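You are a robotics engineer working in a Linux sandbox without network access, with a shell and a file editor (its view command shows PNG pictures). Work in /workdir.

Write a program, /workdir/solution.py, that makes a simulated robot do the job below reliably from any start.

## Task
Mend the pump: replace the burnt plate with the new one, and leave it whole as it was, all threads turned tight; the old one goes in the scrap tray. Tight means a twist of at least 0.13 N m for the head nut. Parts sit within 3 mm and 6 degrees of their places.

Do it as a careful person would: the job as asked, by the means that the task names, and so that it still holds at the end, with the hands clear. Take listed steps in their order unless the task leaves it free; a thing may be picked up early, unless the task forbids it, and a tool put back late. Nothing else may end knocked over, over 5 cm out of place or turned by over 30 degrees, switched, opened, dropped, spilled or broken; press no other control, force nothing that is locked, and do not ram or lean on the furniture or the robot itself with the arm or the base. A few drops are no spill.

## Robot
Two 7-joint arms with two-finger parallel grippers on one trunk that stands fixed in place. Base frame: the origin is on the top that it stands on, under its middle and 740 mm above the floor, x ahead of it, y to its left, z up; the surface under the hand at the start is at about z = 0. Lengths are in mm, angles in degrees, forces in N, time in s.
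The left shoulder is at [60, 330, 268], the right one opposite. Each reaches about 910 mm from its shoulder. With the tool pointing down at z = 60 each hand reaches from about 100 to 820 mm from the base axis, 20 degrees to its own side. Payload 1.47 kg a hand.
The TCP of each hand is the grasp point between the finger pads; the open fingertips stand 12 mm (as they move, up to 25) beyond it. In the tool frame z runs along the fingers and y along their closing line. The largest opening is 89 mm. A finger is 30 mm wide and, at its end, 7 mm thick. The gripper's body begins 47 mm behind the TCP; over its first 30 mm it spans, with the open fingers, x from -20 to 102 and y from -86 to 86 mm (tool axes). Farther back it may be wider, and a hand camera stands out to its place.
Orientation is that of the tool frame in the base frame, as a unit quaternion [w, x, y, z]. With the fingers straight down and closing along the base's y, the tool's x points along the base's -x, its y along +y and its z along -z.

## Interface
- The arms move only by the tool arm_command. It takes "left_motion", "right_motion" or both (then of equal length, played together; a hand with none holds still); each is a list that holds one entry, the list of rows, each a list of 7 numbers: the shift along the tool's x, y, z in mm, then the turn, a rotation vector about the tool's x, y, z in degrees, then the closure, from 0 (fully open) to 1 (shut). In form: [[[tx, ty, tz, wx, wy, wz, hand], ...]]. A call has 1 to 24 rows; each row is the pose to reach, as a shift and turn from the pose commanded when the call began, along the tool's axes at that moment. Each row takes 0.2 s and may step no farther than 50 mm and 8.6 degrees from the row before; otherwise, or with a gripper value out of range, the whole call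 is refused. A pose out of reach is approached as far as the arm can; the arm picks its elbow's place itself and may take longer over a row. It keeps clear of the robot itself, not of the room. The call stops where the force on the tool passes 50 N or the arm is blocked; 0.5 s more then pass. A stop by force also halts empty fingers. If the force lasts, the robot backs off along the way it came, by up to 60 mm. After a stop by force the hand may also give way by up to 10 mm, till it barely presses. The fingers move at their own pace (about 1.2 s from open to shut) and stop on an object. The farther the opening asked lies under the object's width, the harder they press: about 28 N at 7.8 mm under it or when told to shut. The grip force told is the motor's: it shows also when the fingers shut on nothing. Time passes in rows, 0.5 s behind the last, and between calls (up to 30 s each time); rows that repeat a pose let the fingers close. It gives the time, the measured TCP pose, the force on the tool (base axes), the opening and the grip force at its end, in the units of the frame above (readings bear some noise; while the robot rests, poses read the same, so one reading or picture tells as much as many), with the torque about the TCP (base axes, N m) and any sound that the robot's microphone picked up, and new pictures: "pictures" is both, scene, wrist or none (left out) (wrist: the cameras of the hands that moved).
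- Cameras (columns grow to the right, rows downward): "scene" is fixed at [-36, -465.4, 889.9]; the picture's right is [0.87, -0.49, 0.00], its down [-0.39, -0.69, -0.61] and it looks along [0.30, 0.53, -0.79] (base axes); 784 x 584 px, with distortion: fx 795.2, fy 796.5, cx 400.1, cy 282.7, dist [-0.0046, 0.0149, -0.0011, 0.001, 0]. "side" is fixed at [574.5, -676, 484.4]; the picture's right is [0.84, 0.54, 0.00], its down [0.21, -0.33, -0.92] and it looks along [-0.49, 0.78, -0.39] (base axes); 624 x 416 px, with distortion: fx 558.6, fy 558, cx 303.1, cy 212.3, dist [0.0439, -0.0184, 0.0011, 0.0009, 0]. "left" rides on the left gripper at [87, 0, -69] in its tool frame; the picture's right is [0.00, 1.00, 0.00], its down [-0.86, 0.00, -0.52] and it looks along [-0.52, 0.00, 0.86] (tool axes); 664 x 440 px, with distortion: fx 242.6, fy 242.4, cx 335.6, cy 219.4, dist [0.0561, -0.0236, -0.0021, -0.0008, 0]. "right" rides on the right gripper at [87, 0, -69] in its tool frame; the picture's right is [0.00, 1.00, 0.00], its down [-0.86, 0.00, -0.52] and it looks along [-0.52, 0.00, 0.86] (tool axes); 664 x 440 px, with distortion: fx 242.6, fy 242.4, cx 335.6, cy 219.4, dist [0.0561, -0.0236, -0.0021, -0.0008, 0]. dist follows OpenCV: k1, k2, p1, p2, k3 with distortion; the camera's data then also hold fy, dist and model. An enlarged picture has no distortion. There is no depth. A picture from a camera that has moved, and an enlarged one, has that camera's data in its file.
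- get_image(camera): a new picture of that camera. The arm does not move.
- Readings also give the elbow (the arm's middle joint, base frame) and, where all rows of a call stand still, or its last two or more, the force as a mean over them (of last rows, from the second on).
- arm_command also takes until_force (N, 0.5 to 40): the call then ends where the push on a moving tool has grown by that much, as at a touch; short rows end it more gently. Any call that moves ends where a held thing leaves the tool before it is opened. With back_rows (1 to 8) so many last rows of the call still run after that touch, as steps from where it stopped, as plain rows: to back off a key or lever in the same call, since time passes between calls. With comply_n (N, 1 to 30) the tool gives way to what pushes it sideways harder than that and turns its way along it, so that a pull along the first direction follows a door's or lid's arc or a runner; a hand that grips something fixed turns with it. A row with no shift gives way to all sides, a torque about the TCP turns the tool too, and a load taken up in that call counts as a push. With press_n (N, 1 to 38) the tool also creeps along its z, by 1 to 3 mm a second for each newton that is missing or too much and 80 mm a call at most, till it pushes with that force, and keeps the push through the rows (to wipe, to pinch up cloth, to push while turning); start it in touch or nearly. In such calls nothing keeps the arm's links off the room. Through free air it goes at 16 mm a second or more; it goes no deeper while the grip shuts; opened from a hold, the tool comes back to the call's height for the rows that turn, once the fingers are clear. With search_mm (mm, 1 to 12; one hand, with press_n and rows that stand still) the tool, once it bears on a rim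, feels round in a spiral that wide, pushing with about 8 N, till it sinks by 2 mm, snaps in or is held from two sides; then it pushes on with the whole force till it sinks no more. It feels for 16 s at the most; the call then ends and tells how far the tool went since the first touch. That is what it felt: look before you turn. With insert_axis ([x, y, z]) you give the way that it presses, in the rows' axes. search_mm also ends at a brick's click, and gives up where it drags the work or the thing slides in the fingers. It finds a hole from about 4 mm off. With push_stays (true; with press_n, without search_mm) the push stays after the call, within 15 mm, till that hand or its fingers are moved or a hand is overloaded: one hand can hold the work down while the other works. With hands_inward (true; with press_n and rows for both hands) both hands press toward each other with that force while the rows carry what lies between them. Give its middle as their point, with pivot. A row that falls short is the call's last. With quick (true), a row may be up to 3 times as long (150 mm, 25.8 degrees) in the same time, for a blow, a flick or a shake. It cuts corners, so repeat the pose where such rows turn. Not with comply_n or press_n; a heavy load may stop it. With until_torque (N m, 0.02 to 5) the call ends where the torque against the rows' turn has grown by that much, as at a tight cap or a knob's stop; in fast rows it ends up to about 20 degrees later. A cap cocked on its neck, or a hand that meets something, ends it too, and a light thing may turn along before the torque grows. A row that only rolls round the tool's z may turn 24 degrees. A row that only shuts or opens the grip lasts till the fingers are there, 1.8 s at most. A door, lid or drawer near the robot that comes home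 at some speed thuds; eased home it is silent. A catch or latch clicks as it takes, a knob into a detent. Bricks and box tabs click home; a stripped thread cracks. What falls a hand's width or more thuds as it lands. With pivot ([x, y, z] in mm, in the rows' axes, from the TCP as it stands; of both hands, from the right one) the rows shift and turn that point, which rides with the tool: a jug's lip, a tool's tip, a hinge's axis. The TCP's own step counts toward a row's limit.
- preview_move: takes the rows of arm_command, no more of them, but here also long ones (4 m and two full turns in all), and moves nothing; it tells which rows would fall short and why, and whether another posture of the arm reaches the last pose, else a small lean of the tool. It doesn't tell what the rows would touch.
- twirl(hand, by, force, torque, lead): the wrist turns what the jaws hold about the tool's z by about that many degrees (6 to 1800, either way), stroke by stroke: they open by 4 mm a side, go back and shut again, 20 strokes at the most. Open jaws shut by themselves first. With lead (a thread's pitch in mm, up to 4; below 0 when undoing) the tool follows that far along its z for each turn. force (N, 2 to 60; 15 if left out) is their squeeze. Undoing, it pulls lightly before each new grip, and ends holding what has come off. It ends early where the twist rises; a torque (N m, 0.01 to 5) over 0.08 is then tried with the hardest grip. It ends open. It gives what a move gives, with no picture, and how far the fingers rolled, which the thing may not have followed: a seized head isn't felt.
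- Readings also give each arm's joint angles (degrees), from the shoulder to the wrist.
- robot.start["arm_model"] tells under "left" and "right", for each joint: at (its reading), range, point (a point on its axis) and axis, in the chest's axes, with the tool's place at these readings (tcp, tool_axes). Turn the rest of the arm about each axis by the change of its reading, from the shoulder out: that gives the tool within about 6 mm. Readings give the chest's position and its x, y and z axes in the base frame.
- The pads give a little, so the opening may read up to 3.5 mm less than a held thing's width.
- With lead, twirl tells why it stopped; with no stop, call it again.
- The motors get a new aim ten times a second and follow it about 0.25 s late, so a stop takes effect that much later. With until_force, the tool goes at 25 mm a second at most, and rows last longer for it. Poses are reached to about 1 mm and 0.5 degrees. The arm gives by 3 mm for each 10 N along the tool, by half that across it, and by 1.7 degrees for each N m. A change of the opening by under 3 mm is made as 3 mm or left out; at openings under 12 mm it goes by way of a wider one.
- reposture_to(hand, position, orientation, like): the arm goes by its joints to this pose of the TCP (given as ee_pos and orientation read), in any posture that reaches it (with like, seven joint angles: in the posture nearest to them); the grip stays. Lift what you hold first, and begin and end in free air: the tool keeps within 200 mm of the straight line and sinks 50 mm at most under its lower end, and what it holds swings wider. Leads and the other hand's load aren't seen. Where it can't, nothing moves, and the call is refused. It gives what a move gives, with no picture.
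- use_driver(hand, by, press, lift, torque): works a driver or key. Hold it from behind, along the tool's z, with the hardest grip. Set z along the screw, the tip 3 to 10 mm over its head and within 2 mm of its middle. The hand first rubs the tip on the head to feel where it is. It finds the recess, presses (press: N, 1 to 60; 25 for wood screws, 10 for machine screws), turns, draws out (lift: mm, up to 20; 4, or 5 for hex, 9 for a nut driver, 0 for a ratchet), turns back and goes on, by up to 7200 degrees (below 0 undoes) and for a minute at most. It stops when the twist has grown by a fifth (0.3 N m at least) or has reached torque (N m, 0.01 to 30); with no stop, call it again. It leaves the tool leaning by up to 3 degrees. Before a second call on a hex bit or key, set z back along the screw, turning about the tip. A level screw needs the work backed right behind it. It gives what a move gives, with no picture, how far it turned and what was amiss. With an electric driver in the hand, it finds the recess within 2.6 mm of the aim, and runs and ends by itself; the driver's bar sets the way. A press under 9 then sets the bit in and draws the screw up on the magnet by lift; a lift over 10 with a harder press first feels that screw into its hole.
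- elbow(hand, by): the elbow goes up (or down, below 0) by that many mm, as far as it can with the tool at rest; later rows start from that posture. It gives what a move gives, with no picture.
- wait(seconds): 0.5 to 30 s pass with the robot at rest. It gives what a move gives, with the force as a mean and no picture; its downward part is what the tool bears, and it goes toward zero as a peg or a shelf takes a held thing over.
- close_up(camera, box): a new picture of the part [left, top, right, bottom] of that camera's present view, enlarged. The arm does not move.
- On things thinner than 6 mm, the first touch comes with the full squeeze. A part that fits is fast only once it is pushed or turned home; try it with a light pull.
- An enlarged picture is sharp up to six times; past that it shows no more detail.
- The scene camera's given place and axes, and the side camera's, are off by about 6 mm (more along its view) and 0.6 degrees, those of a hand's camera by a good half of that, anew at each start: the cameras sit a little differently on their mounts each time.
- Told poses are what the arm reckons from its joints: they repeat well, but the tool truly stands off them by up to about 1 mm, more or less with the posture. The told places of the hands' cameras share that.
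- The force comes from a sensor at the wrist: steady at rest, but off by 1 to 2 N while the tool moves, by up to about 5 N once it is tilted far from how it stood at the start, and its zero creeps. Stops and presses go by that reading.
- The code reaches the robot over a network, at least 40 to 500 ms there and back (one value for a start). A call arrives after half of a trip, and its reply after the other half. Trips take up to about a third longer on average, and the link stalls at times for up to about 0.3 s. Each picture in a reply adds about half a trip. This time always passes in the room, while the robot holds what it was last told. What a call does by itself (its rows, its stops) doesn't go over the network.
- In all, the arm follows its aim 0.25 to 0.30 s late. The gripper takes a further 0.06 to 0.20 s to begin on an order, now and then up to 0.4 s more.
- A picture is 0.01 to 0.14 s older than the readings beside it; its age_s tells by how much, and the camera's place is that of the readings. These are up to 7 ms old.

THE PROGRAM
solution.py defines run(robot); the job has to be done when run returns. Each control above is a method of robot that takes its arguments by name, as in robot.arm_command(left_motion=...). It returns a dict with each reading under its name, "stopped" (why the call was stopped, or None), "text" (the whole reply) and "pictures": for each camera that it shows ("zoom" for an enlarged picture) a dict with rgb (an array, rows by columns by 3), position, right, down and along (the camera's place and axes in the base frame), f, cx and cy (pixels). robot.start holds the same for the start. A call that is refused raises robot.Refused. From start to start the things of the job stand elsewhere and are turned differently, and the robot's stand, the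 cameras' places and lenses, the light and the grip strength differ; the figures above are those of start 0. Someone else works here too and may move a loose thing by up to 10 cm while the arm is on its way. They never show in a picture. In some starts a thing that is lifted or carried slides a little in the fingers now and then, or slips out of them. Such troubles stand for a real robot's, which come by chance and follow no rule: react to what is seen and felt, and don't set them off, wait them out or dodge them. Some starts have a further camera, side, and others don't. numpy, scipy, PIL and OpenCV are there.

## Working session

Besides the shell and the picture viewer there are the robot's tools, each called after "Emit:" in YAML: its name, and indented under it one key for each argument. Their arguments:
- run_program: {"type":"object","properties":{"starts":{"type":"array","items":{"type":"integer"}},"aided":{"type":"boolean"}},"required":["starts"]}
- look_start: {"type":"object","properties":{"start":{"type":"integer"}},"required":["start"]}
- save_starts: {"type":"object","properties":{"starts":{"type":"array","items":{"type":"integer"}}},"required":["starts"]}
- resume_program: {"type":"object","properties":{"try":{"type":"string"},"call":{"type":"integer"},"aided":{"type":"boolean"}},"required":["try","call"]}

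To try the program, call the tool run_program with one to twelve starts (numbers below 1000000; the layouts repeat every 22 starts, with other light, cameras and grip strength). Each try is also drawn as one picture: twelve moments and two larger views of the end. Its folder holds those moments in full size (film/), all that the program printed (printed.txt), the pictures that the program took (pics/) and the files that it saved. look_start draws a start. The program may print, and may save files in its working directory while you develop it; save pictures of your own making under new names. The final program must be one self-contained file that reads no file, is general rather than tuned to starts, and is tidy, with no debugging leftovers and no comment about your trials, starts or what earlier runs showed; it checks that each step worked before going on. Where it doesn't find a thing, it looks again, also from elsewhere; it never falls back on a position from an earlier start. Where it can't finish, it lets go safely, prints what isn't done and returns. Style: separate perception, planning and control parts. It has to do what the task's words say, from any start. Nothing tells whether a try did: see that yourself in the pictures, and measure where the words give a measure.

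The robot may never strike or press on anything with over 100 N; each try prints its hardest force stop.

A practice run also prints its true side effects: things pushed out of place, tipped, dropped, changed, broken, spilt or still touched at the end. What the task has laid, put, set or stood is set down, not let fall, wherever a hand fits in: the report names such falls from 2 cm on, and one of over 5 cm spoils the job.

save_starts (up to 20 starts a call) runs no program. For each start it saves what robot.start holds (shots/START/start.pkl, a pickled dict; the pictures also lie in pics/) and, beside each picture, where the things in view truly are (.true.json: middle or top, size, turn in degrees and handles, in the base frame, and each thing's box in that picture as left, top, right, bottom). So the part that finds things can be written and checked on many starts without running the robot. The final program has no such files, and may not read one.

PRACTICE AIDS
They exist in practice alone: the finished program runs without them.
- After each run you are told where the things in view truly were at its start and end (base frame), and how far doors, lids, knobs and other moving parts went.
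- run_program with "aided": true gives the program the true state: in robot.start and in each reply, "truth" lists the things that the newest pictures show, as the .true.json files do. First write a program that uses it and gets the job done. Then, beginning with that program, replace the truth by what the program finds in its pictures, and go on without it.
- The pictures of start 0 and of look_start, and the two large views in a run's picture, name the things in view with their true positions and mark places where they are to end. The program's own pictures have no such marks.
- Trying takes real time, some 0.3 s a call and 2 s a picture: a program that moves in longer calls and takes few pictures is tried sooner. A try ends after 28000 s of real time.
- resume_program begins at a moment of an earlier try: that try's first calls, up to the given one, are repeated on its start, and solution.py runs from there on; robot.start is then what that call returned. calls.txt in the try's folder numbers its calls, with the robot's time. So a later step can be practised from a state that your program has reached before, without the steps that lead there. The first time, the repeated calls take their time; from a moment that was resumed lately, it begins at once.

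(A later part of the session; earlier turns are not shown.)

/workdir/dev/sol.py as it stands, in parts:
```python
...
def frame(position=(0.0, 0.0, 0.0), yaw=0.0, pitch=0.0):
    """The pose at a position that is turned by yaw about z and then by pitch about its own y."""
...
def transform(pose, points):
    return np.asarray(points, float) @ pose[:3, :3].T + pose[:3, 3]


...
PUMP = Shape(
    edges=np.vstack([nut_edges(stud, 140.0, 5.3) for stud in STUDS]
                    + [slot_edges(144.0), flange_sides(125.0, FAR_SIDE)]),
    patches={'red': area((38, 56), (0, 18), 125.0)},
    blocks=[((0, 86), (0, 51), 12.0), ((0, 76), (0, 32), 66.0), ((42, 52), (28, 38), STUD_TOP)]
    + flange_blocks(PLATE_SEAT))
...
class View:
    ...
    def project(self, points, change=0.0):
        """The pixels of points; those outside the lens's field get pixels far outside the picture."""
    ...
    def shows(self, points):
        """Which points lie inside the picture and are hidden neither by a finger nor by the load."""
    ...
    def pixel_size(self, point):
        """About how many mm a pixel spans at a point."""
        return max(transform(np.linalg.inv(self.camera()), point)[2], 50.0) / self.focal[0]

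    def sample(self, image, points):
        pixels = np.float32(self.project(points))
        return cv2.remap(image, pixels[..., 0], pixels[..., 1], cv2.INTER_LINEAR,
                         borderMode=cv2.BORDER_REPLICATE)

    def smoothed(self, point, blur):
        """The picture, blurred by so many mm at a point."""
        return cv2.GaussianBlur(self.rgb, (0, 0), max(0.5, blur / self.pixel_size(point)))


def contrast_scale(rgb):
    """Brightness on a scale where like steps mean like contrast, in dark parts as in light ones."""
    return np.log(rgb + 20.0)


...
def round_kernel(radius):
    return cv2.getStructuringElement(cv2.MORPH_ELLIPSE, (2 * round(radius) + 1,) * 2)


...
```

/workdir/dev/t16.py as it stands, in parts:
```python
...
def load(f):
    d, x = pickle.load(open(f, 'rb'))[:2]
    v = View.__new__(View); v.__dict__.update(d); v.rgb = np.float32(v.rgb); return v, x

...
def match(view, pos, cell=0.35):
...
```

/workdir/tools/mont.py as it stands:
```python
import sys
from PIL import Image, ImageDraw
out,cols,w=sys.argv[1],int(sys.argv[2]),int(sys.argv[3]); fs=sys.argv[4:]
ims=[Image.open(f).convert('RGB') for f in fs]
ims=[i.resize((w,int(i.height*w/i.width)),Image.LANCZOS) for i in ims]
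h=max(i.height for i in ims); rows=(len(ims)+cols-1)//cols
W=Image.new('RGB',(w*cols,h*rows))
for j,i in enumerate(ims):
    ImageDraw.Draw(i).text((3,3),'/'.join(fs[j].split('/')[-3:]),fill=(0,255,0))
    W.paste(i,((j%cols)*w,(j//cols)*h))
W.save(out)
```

```bash
cd /workdir/dev; cat > t17.py <<'EOF'
from t16 import *
import t16
t16.ATT = {f'{t}/{r}': [frame(yaw=y) @ frame((7, 0, 10.5), 0, -t) @ frame(yaw=r) for y in range(0, 360, 10)] for t, r in ((98, 0), (93, 30), (90, 0), (90, 30), (91, 15))}
for f in sorted(glob.glob('../runs/024_start*/n*lying_near0.pkl')):
    v, (x, tag, yaw) = load(f)
    o = match(v, np.r_[x['centre'][:2], 0])
    print(f[17:-4].ljust(24), {n: round(o[n][0], 2) for n in o}, x.get('tilt'), x['centre'][2])
EOF
python3 t17.py
cat > t18.py <<'EOF'
from t16 import *
fs = sorted(glob.glob('../runs/024_start*/far*.pkl')) + sorted(glob.glob('../runs/023_start26/*far.pkl'))
tiles = []
for f in fs:
    v, x = load(f)
    r, g, b = cv2.split(np.log(cv2.GaussianBlur(v.rgb, (0, 0), 1.0) + 5))
    warm, yellow = r - g, g - b
    w0, y0 = np.median(warm), np.median(yellow)
    brass = np.clip((yellow - y0) - 2 * (warm - w0), 0, 0.6) * (warm > -0.05) * (yellow > y0)
    s = 5.0 / v.pixel_size([300, 0, 0])
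    blob = cv2.GaussianBlur(brass, (0, 0), s) - cv2.GaussianBlur(brass, (0, 0), 3 * s)
    peaks = np.argwhere((blob == cv2.dilate(blob, round_kernel(3 * s))) & (blob > 0.02))
    peaks = sorted(peaks, key=lambda p: -blob[tuple(p)])[:10]
    print(f[8:], round(w0, 2), round(y0, 2), [round(float(blob[tuple(p)]), 2) for p in peaks])
    img = np.uint8(v.rgb[..., ::-1]).copy()
    for k, p in enumerate(peaks): cv2.circle(img, (int(p[1]), int(p[0])), 18, (255, 0, 0), 1); cv2.putText(img, f'{k}', (int(p[1]) + 18, int(p[0])), 0, 0.7, (255, 0, 0), 2)
    cv2.imwrite(f'/tmp/f{len(tiles)}.png', img); tiles.append(f'/tmp/f{len(tiles)}.png')
import os; os.system('python3 ../tools/mont.py /tmp/m.png 4 400 ' + ' '.join(tiles))
EOF
python3 t18.py
```

```text
23/n0_lying_near0        {'98/0': 0.53, '93/30': 0.47, '90/0': 0.44, '90/30': 0.43, '91/15': 0.44} 98 10.0
23/n1_lying_near0        {'98/0': 0.53, '93/30': 0.44, '90/0': 0.47, '90/30': 0.4, '91/15': 0.42} 98 10.0
24/n0_lying_near0        {'98/0': 0.38, '93/30': 0.44, '90/0': 0.48, '90/30': 0.46, '91/15': 0.47} 93 9.0
24/n1_lying_near0        {'98/0': 0.55, '93/30': 0.47, '90/0': 0.46, '90/30': 0.43, '91/15': 0.45} 98 10.0
28/n0_lying_near0        {'98/0': 0.48, '93/30': 0.43, '90/0': 0.41, '90/30': 0.41, '91/15': 0.4} 97 9.0
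28/n1_lying_near0        {'98/0': 0.29, '93/30': 0.36, '90/0': 0.38, '90/30': 0.4, '91/15': 0.39} 90 10.0
29/n0_lying_near0        {'98/0': 0.49, '93/30': 0.48, '90/0': 0.54, '90/30': 0.5, '91/15': 0.52} 93 9.0
29/n1_lying_near0        {'98/0': 0.35, '93/30': 0.43, '90/0': 0.44, '90/30': 0.45, '91/15': 0.43} 90 10.0
30/n0_lying_near0        {'98/0': 0.35, '93/30': 0.42, '90/0': 0.42, '90/30': 0.44, '91/15': 0.44} 90 10.0
33/n0_lying_near0        {'98/0': 0.48, '93/30': 0.41, '90/0': 0.39, '90/30': 0.38, '91/15': 0.38} 98 10.0
36/n0_lying_near0        {'98/0': 0.3, '93/30': 0.4, '90/0': 0.41, '90/30': 0.42, '91/15': 0.45} 90 10.0
40/n0_lying_near0        {'98/0': 0.29, '93/30': 0.36, '90/0': 0.39, '90/30': 0.38, '91/15': 0.39} 90 10.0
40/n1_lying_near0        {'98/0': 0.47, '93/30': 0.41, '90/0': 0.4, '90/30': 0.4, '91/15': 0.39} 98 10.0
024_start24/far0.pkl 0.17 0.29 [0.16, 0.12, 0.12, 0.11, 0.11, 0.1, 0.09, 0.07, 0.06, 0.05]
024_start24/far1.pkl 0.18 0.3 [0.09, 0.08, 0.05, 0.02]
024_start24/far2.pkl 0.18 0.3 [0.18, 0.14, 0.12, 0.11, 0.11, 0.1, 0.06, 0.04, 0.02]
024_start40/far0.pkl 0.23 0.36 [0.19, 0.13, 0.12, 0.08, 0.05, 0.05, 0.04, 0.04, 0.03, 0.02]
024_start40/far1.pkl 0.23 0.35 [0.2, 0.15, 0.15, 0.12, 0.09, 0.08, 0.07, 0.07, 0.06, 0.05]
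024_start40/far2.pkl 0.22 0.34 [0.2, 0.12, 0.12, 0.12, 0.09, 0.07, 0.06, 0.02, 0.02]
023_start26/n0_far.pkl 0.11 0.27 [0.2, 0.15, 0.09, 0.08, 0.07, 0.06, 0.05, 0.04, 0.02]
023_start26/n1_far.pkl 0.11 0.27 [0.19, 0.19, 0.1, 0.08, 0.06, 0.05, 0.05, 0.04]
```

View /tmp/m.png

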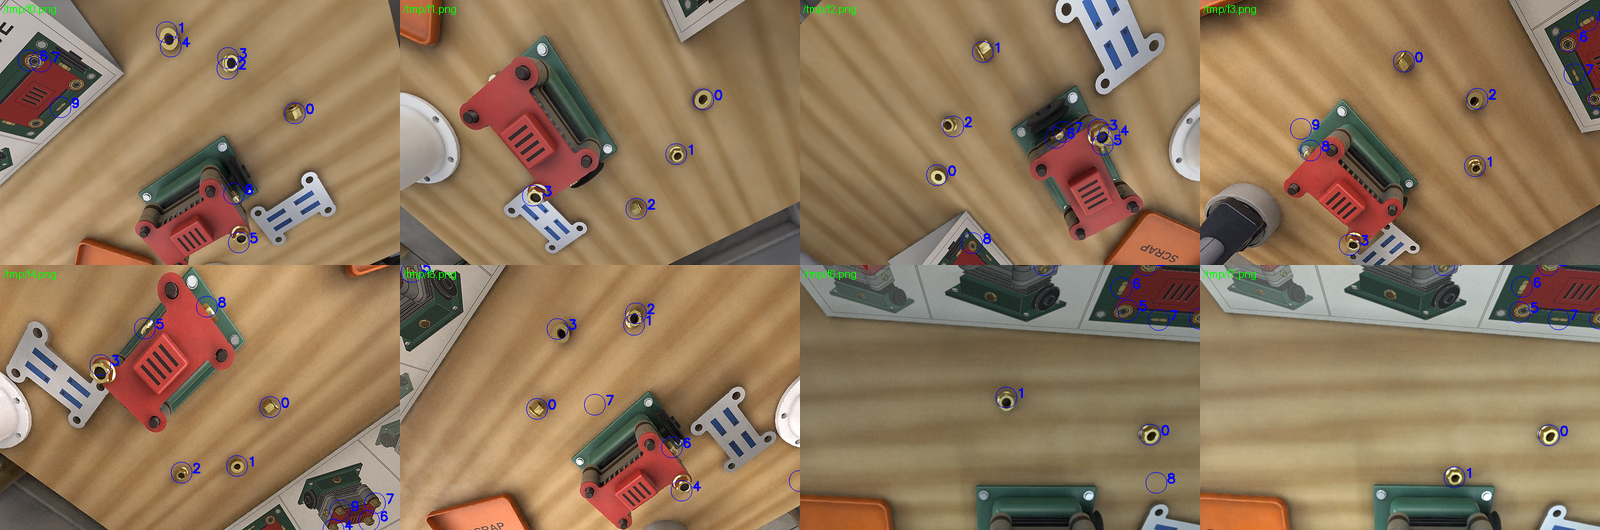

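```bash
cd /workdir; python3 tools/mont.py /tmp/m.png 2 760 runs/019_start26/pics/1025_zoom.png runs/024_start24/far1.png; grep -h -m3 -i "pump\|base" runs/024_start24/printed.txt | cut -c1-300; python3 - <<'EOF'
import json,glob
f=sorted(glob.glob('/workdir/shots/*/pics/*scene.true.json'))[0]
for t in json.load(open(f)) if isinstance(json.load(open(f)),list) else json.load(open(f))['things']: print(str(t)[:220])
EOF
```

```text
{'name': 'new plate', 'centre': [184.0, -221.0, 5.0], 'size': [119.0, 91.0, 10.0], 'yaw': -135.0, 'tilt': 0, 'foot_top_z': [0.0, 10.0], 'box': [436, 479, 515, 587]}
{'name': 'finned cylinder head', 'centre': [200.0, -70.0, 106.0], 'size': [130.0, 91.0, 32.0], 'yaw': -90.0, 'tilt': 0, 'foot_top_z': [90.0, 122.0], 'box': [354, 336, 470, 446]}
{'name': 'red air shroud', 'centre': [200.0, -70.0, 133.0], 'size': [119.0, 91.0, 22.0], 'yaw': -90.0, 'tilt': 0, 'foot_top_z': [122.0, 144.0], 'box': [354, 325, 471, 433]}
{'name': 'head nut', 'centre': [167.0, -23.0, 133.0], 'size': [21.0, 21.0, 15.0], 'yaw': -90.0, 'tilt': 0, 'foot_top_z': [125.0, 140.0], 'box': [356, 341, 374, 363]}
{'name': 'head nut', 'centre': [233.0, -23.0, 133.0], 'size': [21.0, 21.0, 15.0], 'yaw': -90.0, 'tilt': 0, 'foot_top_z': [125.0, 140.0], 'box': [407, 317, 425, 339]}
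{'name': 'head nut', 'centre': [167.0, -117.0, 133.0], 'size': [21.0, 21.0, 15.0], 'yaw': -90.0, 'tilt': 0, 'foot_top_z': [125.0, 140.0], 'box': [397, 406, 417, 429]}
{'name': 'head nut', 'centre': [233.0, -117.0, 133.0], 'size': [21.0, 21.0, 15.0], 'yaw': -90.0, 'tilt': 0, 'foot_top_z': [125.0, 140.0], 'box': [450, 379, 470, 402]}
{'name': 'burnt plate', 'centre': [200.0, -70.0, 85.0], 'size': [119.0, 91.0, 10.0], 'yaw': -90.0, 'tilt': 0, 'foot_top_z': [80.0, 90.0], 'box': [356, 350, 469, 450]}
{'name': 'scrap', 'top': [213.0, 283.0, 4.0], 'size': [164.0, 129.0], 'yaw': -104.0}
{'name': 'pump leaflet', 'centre': [468.0, 98.0, 133.0], 'size': [420.0, 193.0, 265.0], 'yaw': -78.0, 'tilt': 0, 'foot_top_z': [0.0, 265.0], 'box': [367, 11, 705, 384]}
```

View /tmp/m.png

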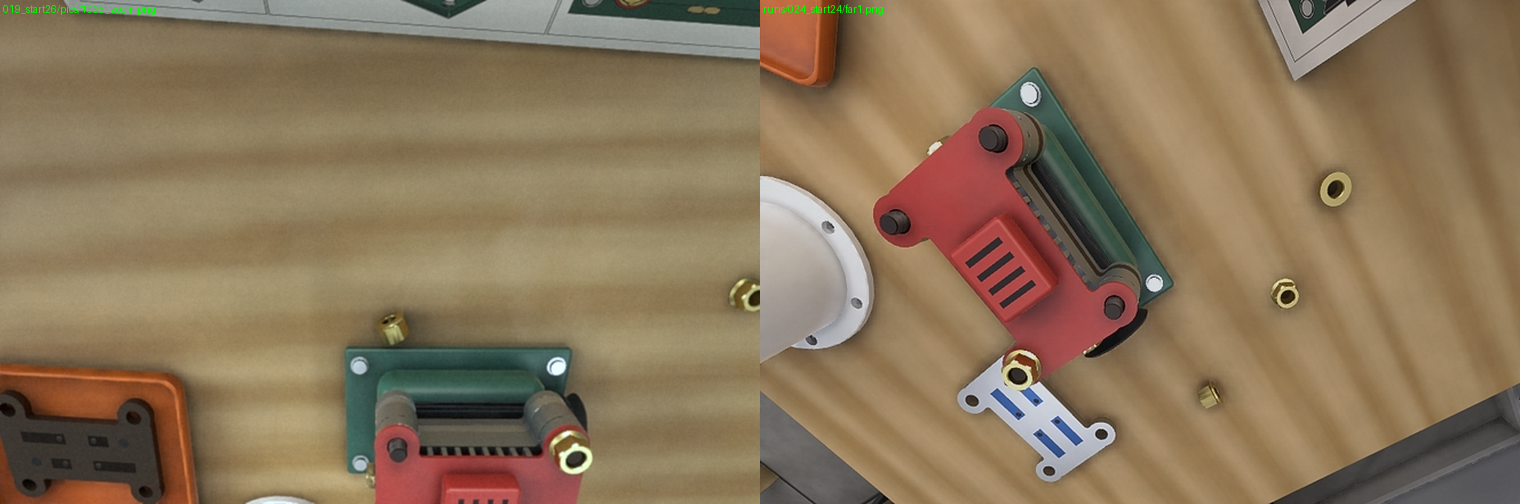

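```bash
cd /workdir/dev; cat > t19.py <<'EOF'
from t16 import *
res = {}
data = []
for f in sorted(glob.glob('../runs/024_start*/far*.pkl')):
    v, x = load(f); pump = next(p for n, s, p in x[1] if n == 'pump')
    r, g, b = cv2.split(np.log(v.rgb + 5)); green = np.float32(cv2.GaussianBlur(np.float32(g - r > 0.15), (0, 0), 1.0))
    data.append((v, pump, green, contrast_scale(v.smoothed(pump[:3, 3], 0.5))))
# far edges of the foot: where green ends
out = []
for z in np.arange(0, 14.1, 1):
    for axis, rng in ((0, np.arange(76, 92, 0.5)), (1, np.arange(44, 58, 0.5))):
        best = (0, 0)
        for h in rng:
            tot = 0
            for v, pump, green, img in data:
                for s in (1, -1):
                    t = np.linspace(-1, 1, 40) * (44 if axis == 0 else 76)
                    def P(hh): return transform(pump, np.c_[np.full(40, s * hh), t, np.full(40, z)] if axis == 0 else np.c_[t, np.full(40, s * hh), np.full(40, z)])[None]
                    tot += np.sum(np.linalg.norm(v.sample(img, P(h - 0.5)) - v.sample(img, P(h + 0.5)), axis=2) * v.sample(green, P(h - 3)) * v.shows(P(h)))
            best = max(best, (round(float(tot), 1), h))
        out.append((z, axis, best))
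for a, b in zip(out[::2], out[1::2]): print(a[0], a[2], b[2])
v, pump, *_ = data[1]
tiles = []
for k, (v, pump, *_) in enumerate(data[:6]):
    img = cv2.resize(np.uint8(v.rgb[..., ::-1]), None, fx=2, fy=2)
    for x, y, z in PUMP.blocks[:2]:
        c = np.array([(x[1], y[1], z), (-x[1], y[1], z), (-x[1], -y[1], z), (x[1], -y[1], z)])
        cv2.polylines(img, [np.int32(2 * v.project(transform(pump, c)))], True, (255, 255, 0), 1)
    m = np.int32(2 * v.project(transform(pump, [0, 0, 30.]))); l, t = max(m[0] - 330, 0), max(m[1] - 330, 0)
    cv2.imwrite(f'/tmp/f{k}.png', img[t:t + 660, l:l + 660]); tiles.append(f'/tmp/f{k}.png')
import os; os.system('python3 ../tools/mont.py /tmp/m.png 3 500 ' + ' '.join(tiles))
EOF
python3 t19.py
```

```text
0.0 (34.7, np.float64(83.0)) (59.0, np.float64(51.5))
1.0 (36.7, np.float64(83.0)) (58.3, np.float64(51.5))
2.0 (37.7, np.float64(83.0)) (62.6, np.float64(52.0))
3.0 (37.6, np.float64(83.0)) (64.2, np.float64(52.0))
4.0 (37.5, np.float64(82.5)) (69.2, np.float64(52.5))
5.0 (37.2, np.float64(82.5)) (70.7, np.float64(52.5))
6.0 (36.2, np.float64(82.5)) (67.5, np.float64(51.5))
7.0 (35.1, np.float64(81.5)) (75.0, np.float64(51.5))
8.0 (36.5, np.float64(81.5)) (76.0, np.float64(51.5))
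9.0 (36.1, np.float64(81.5)) (73.5, np.float64(52.0))
10.0 (34.3, np.float64(81.5)) (72.0, np.float64(52.0))
11.0 (32.2, np.float64(81.5)) (65.4, np.float64(52.0))
12.0 (29.8, np.float64(81.5)) (67.4, np.float64(51.0))
13.0 (29.8, np.float64(82.0)) (65.8, np.float64(51.0))
14.0 (30.4, np.float64(82.0)) (58.7, np.float64(51.0))
```

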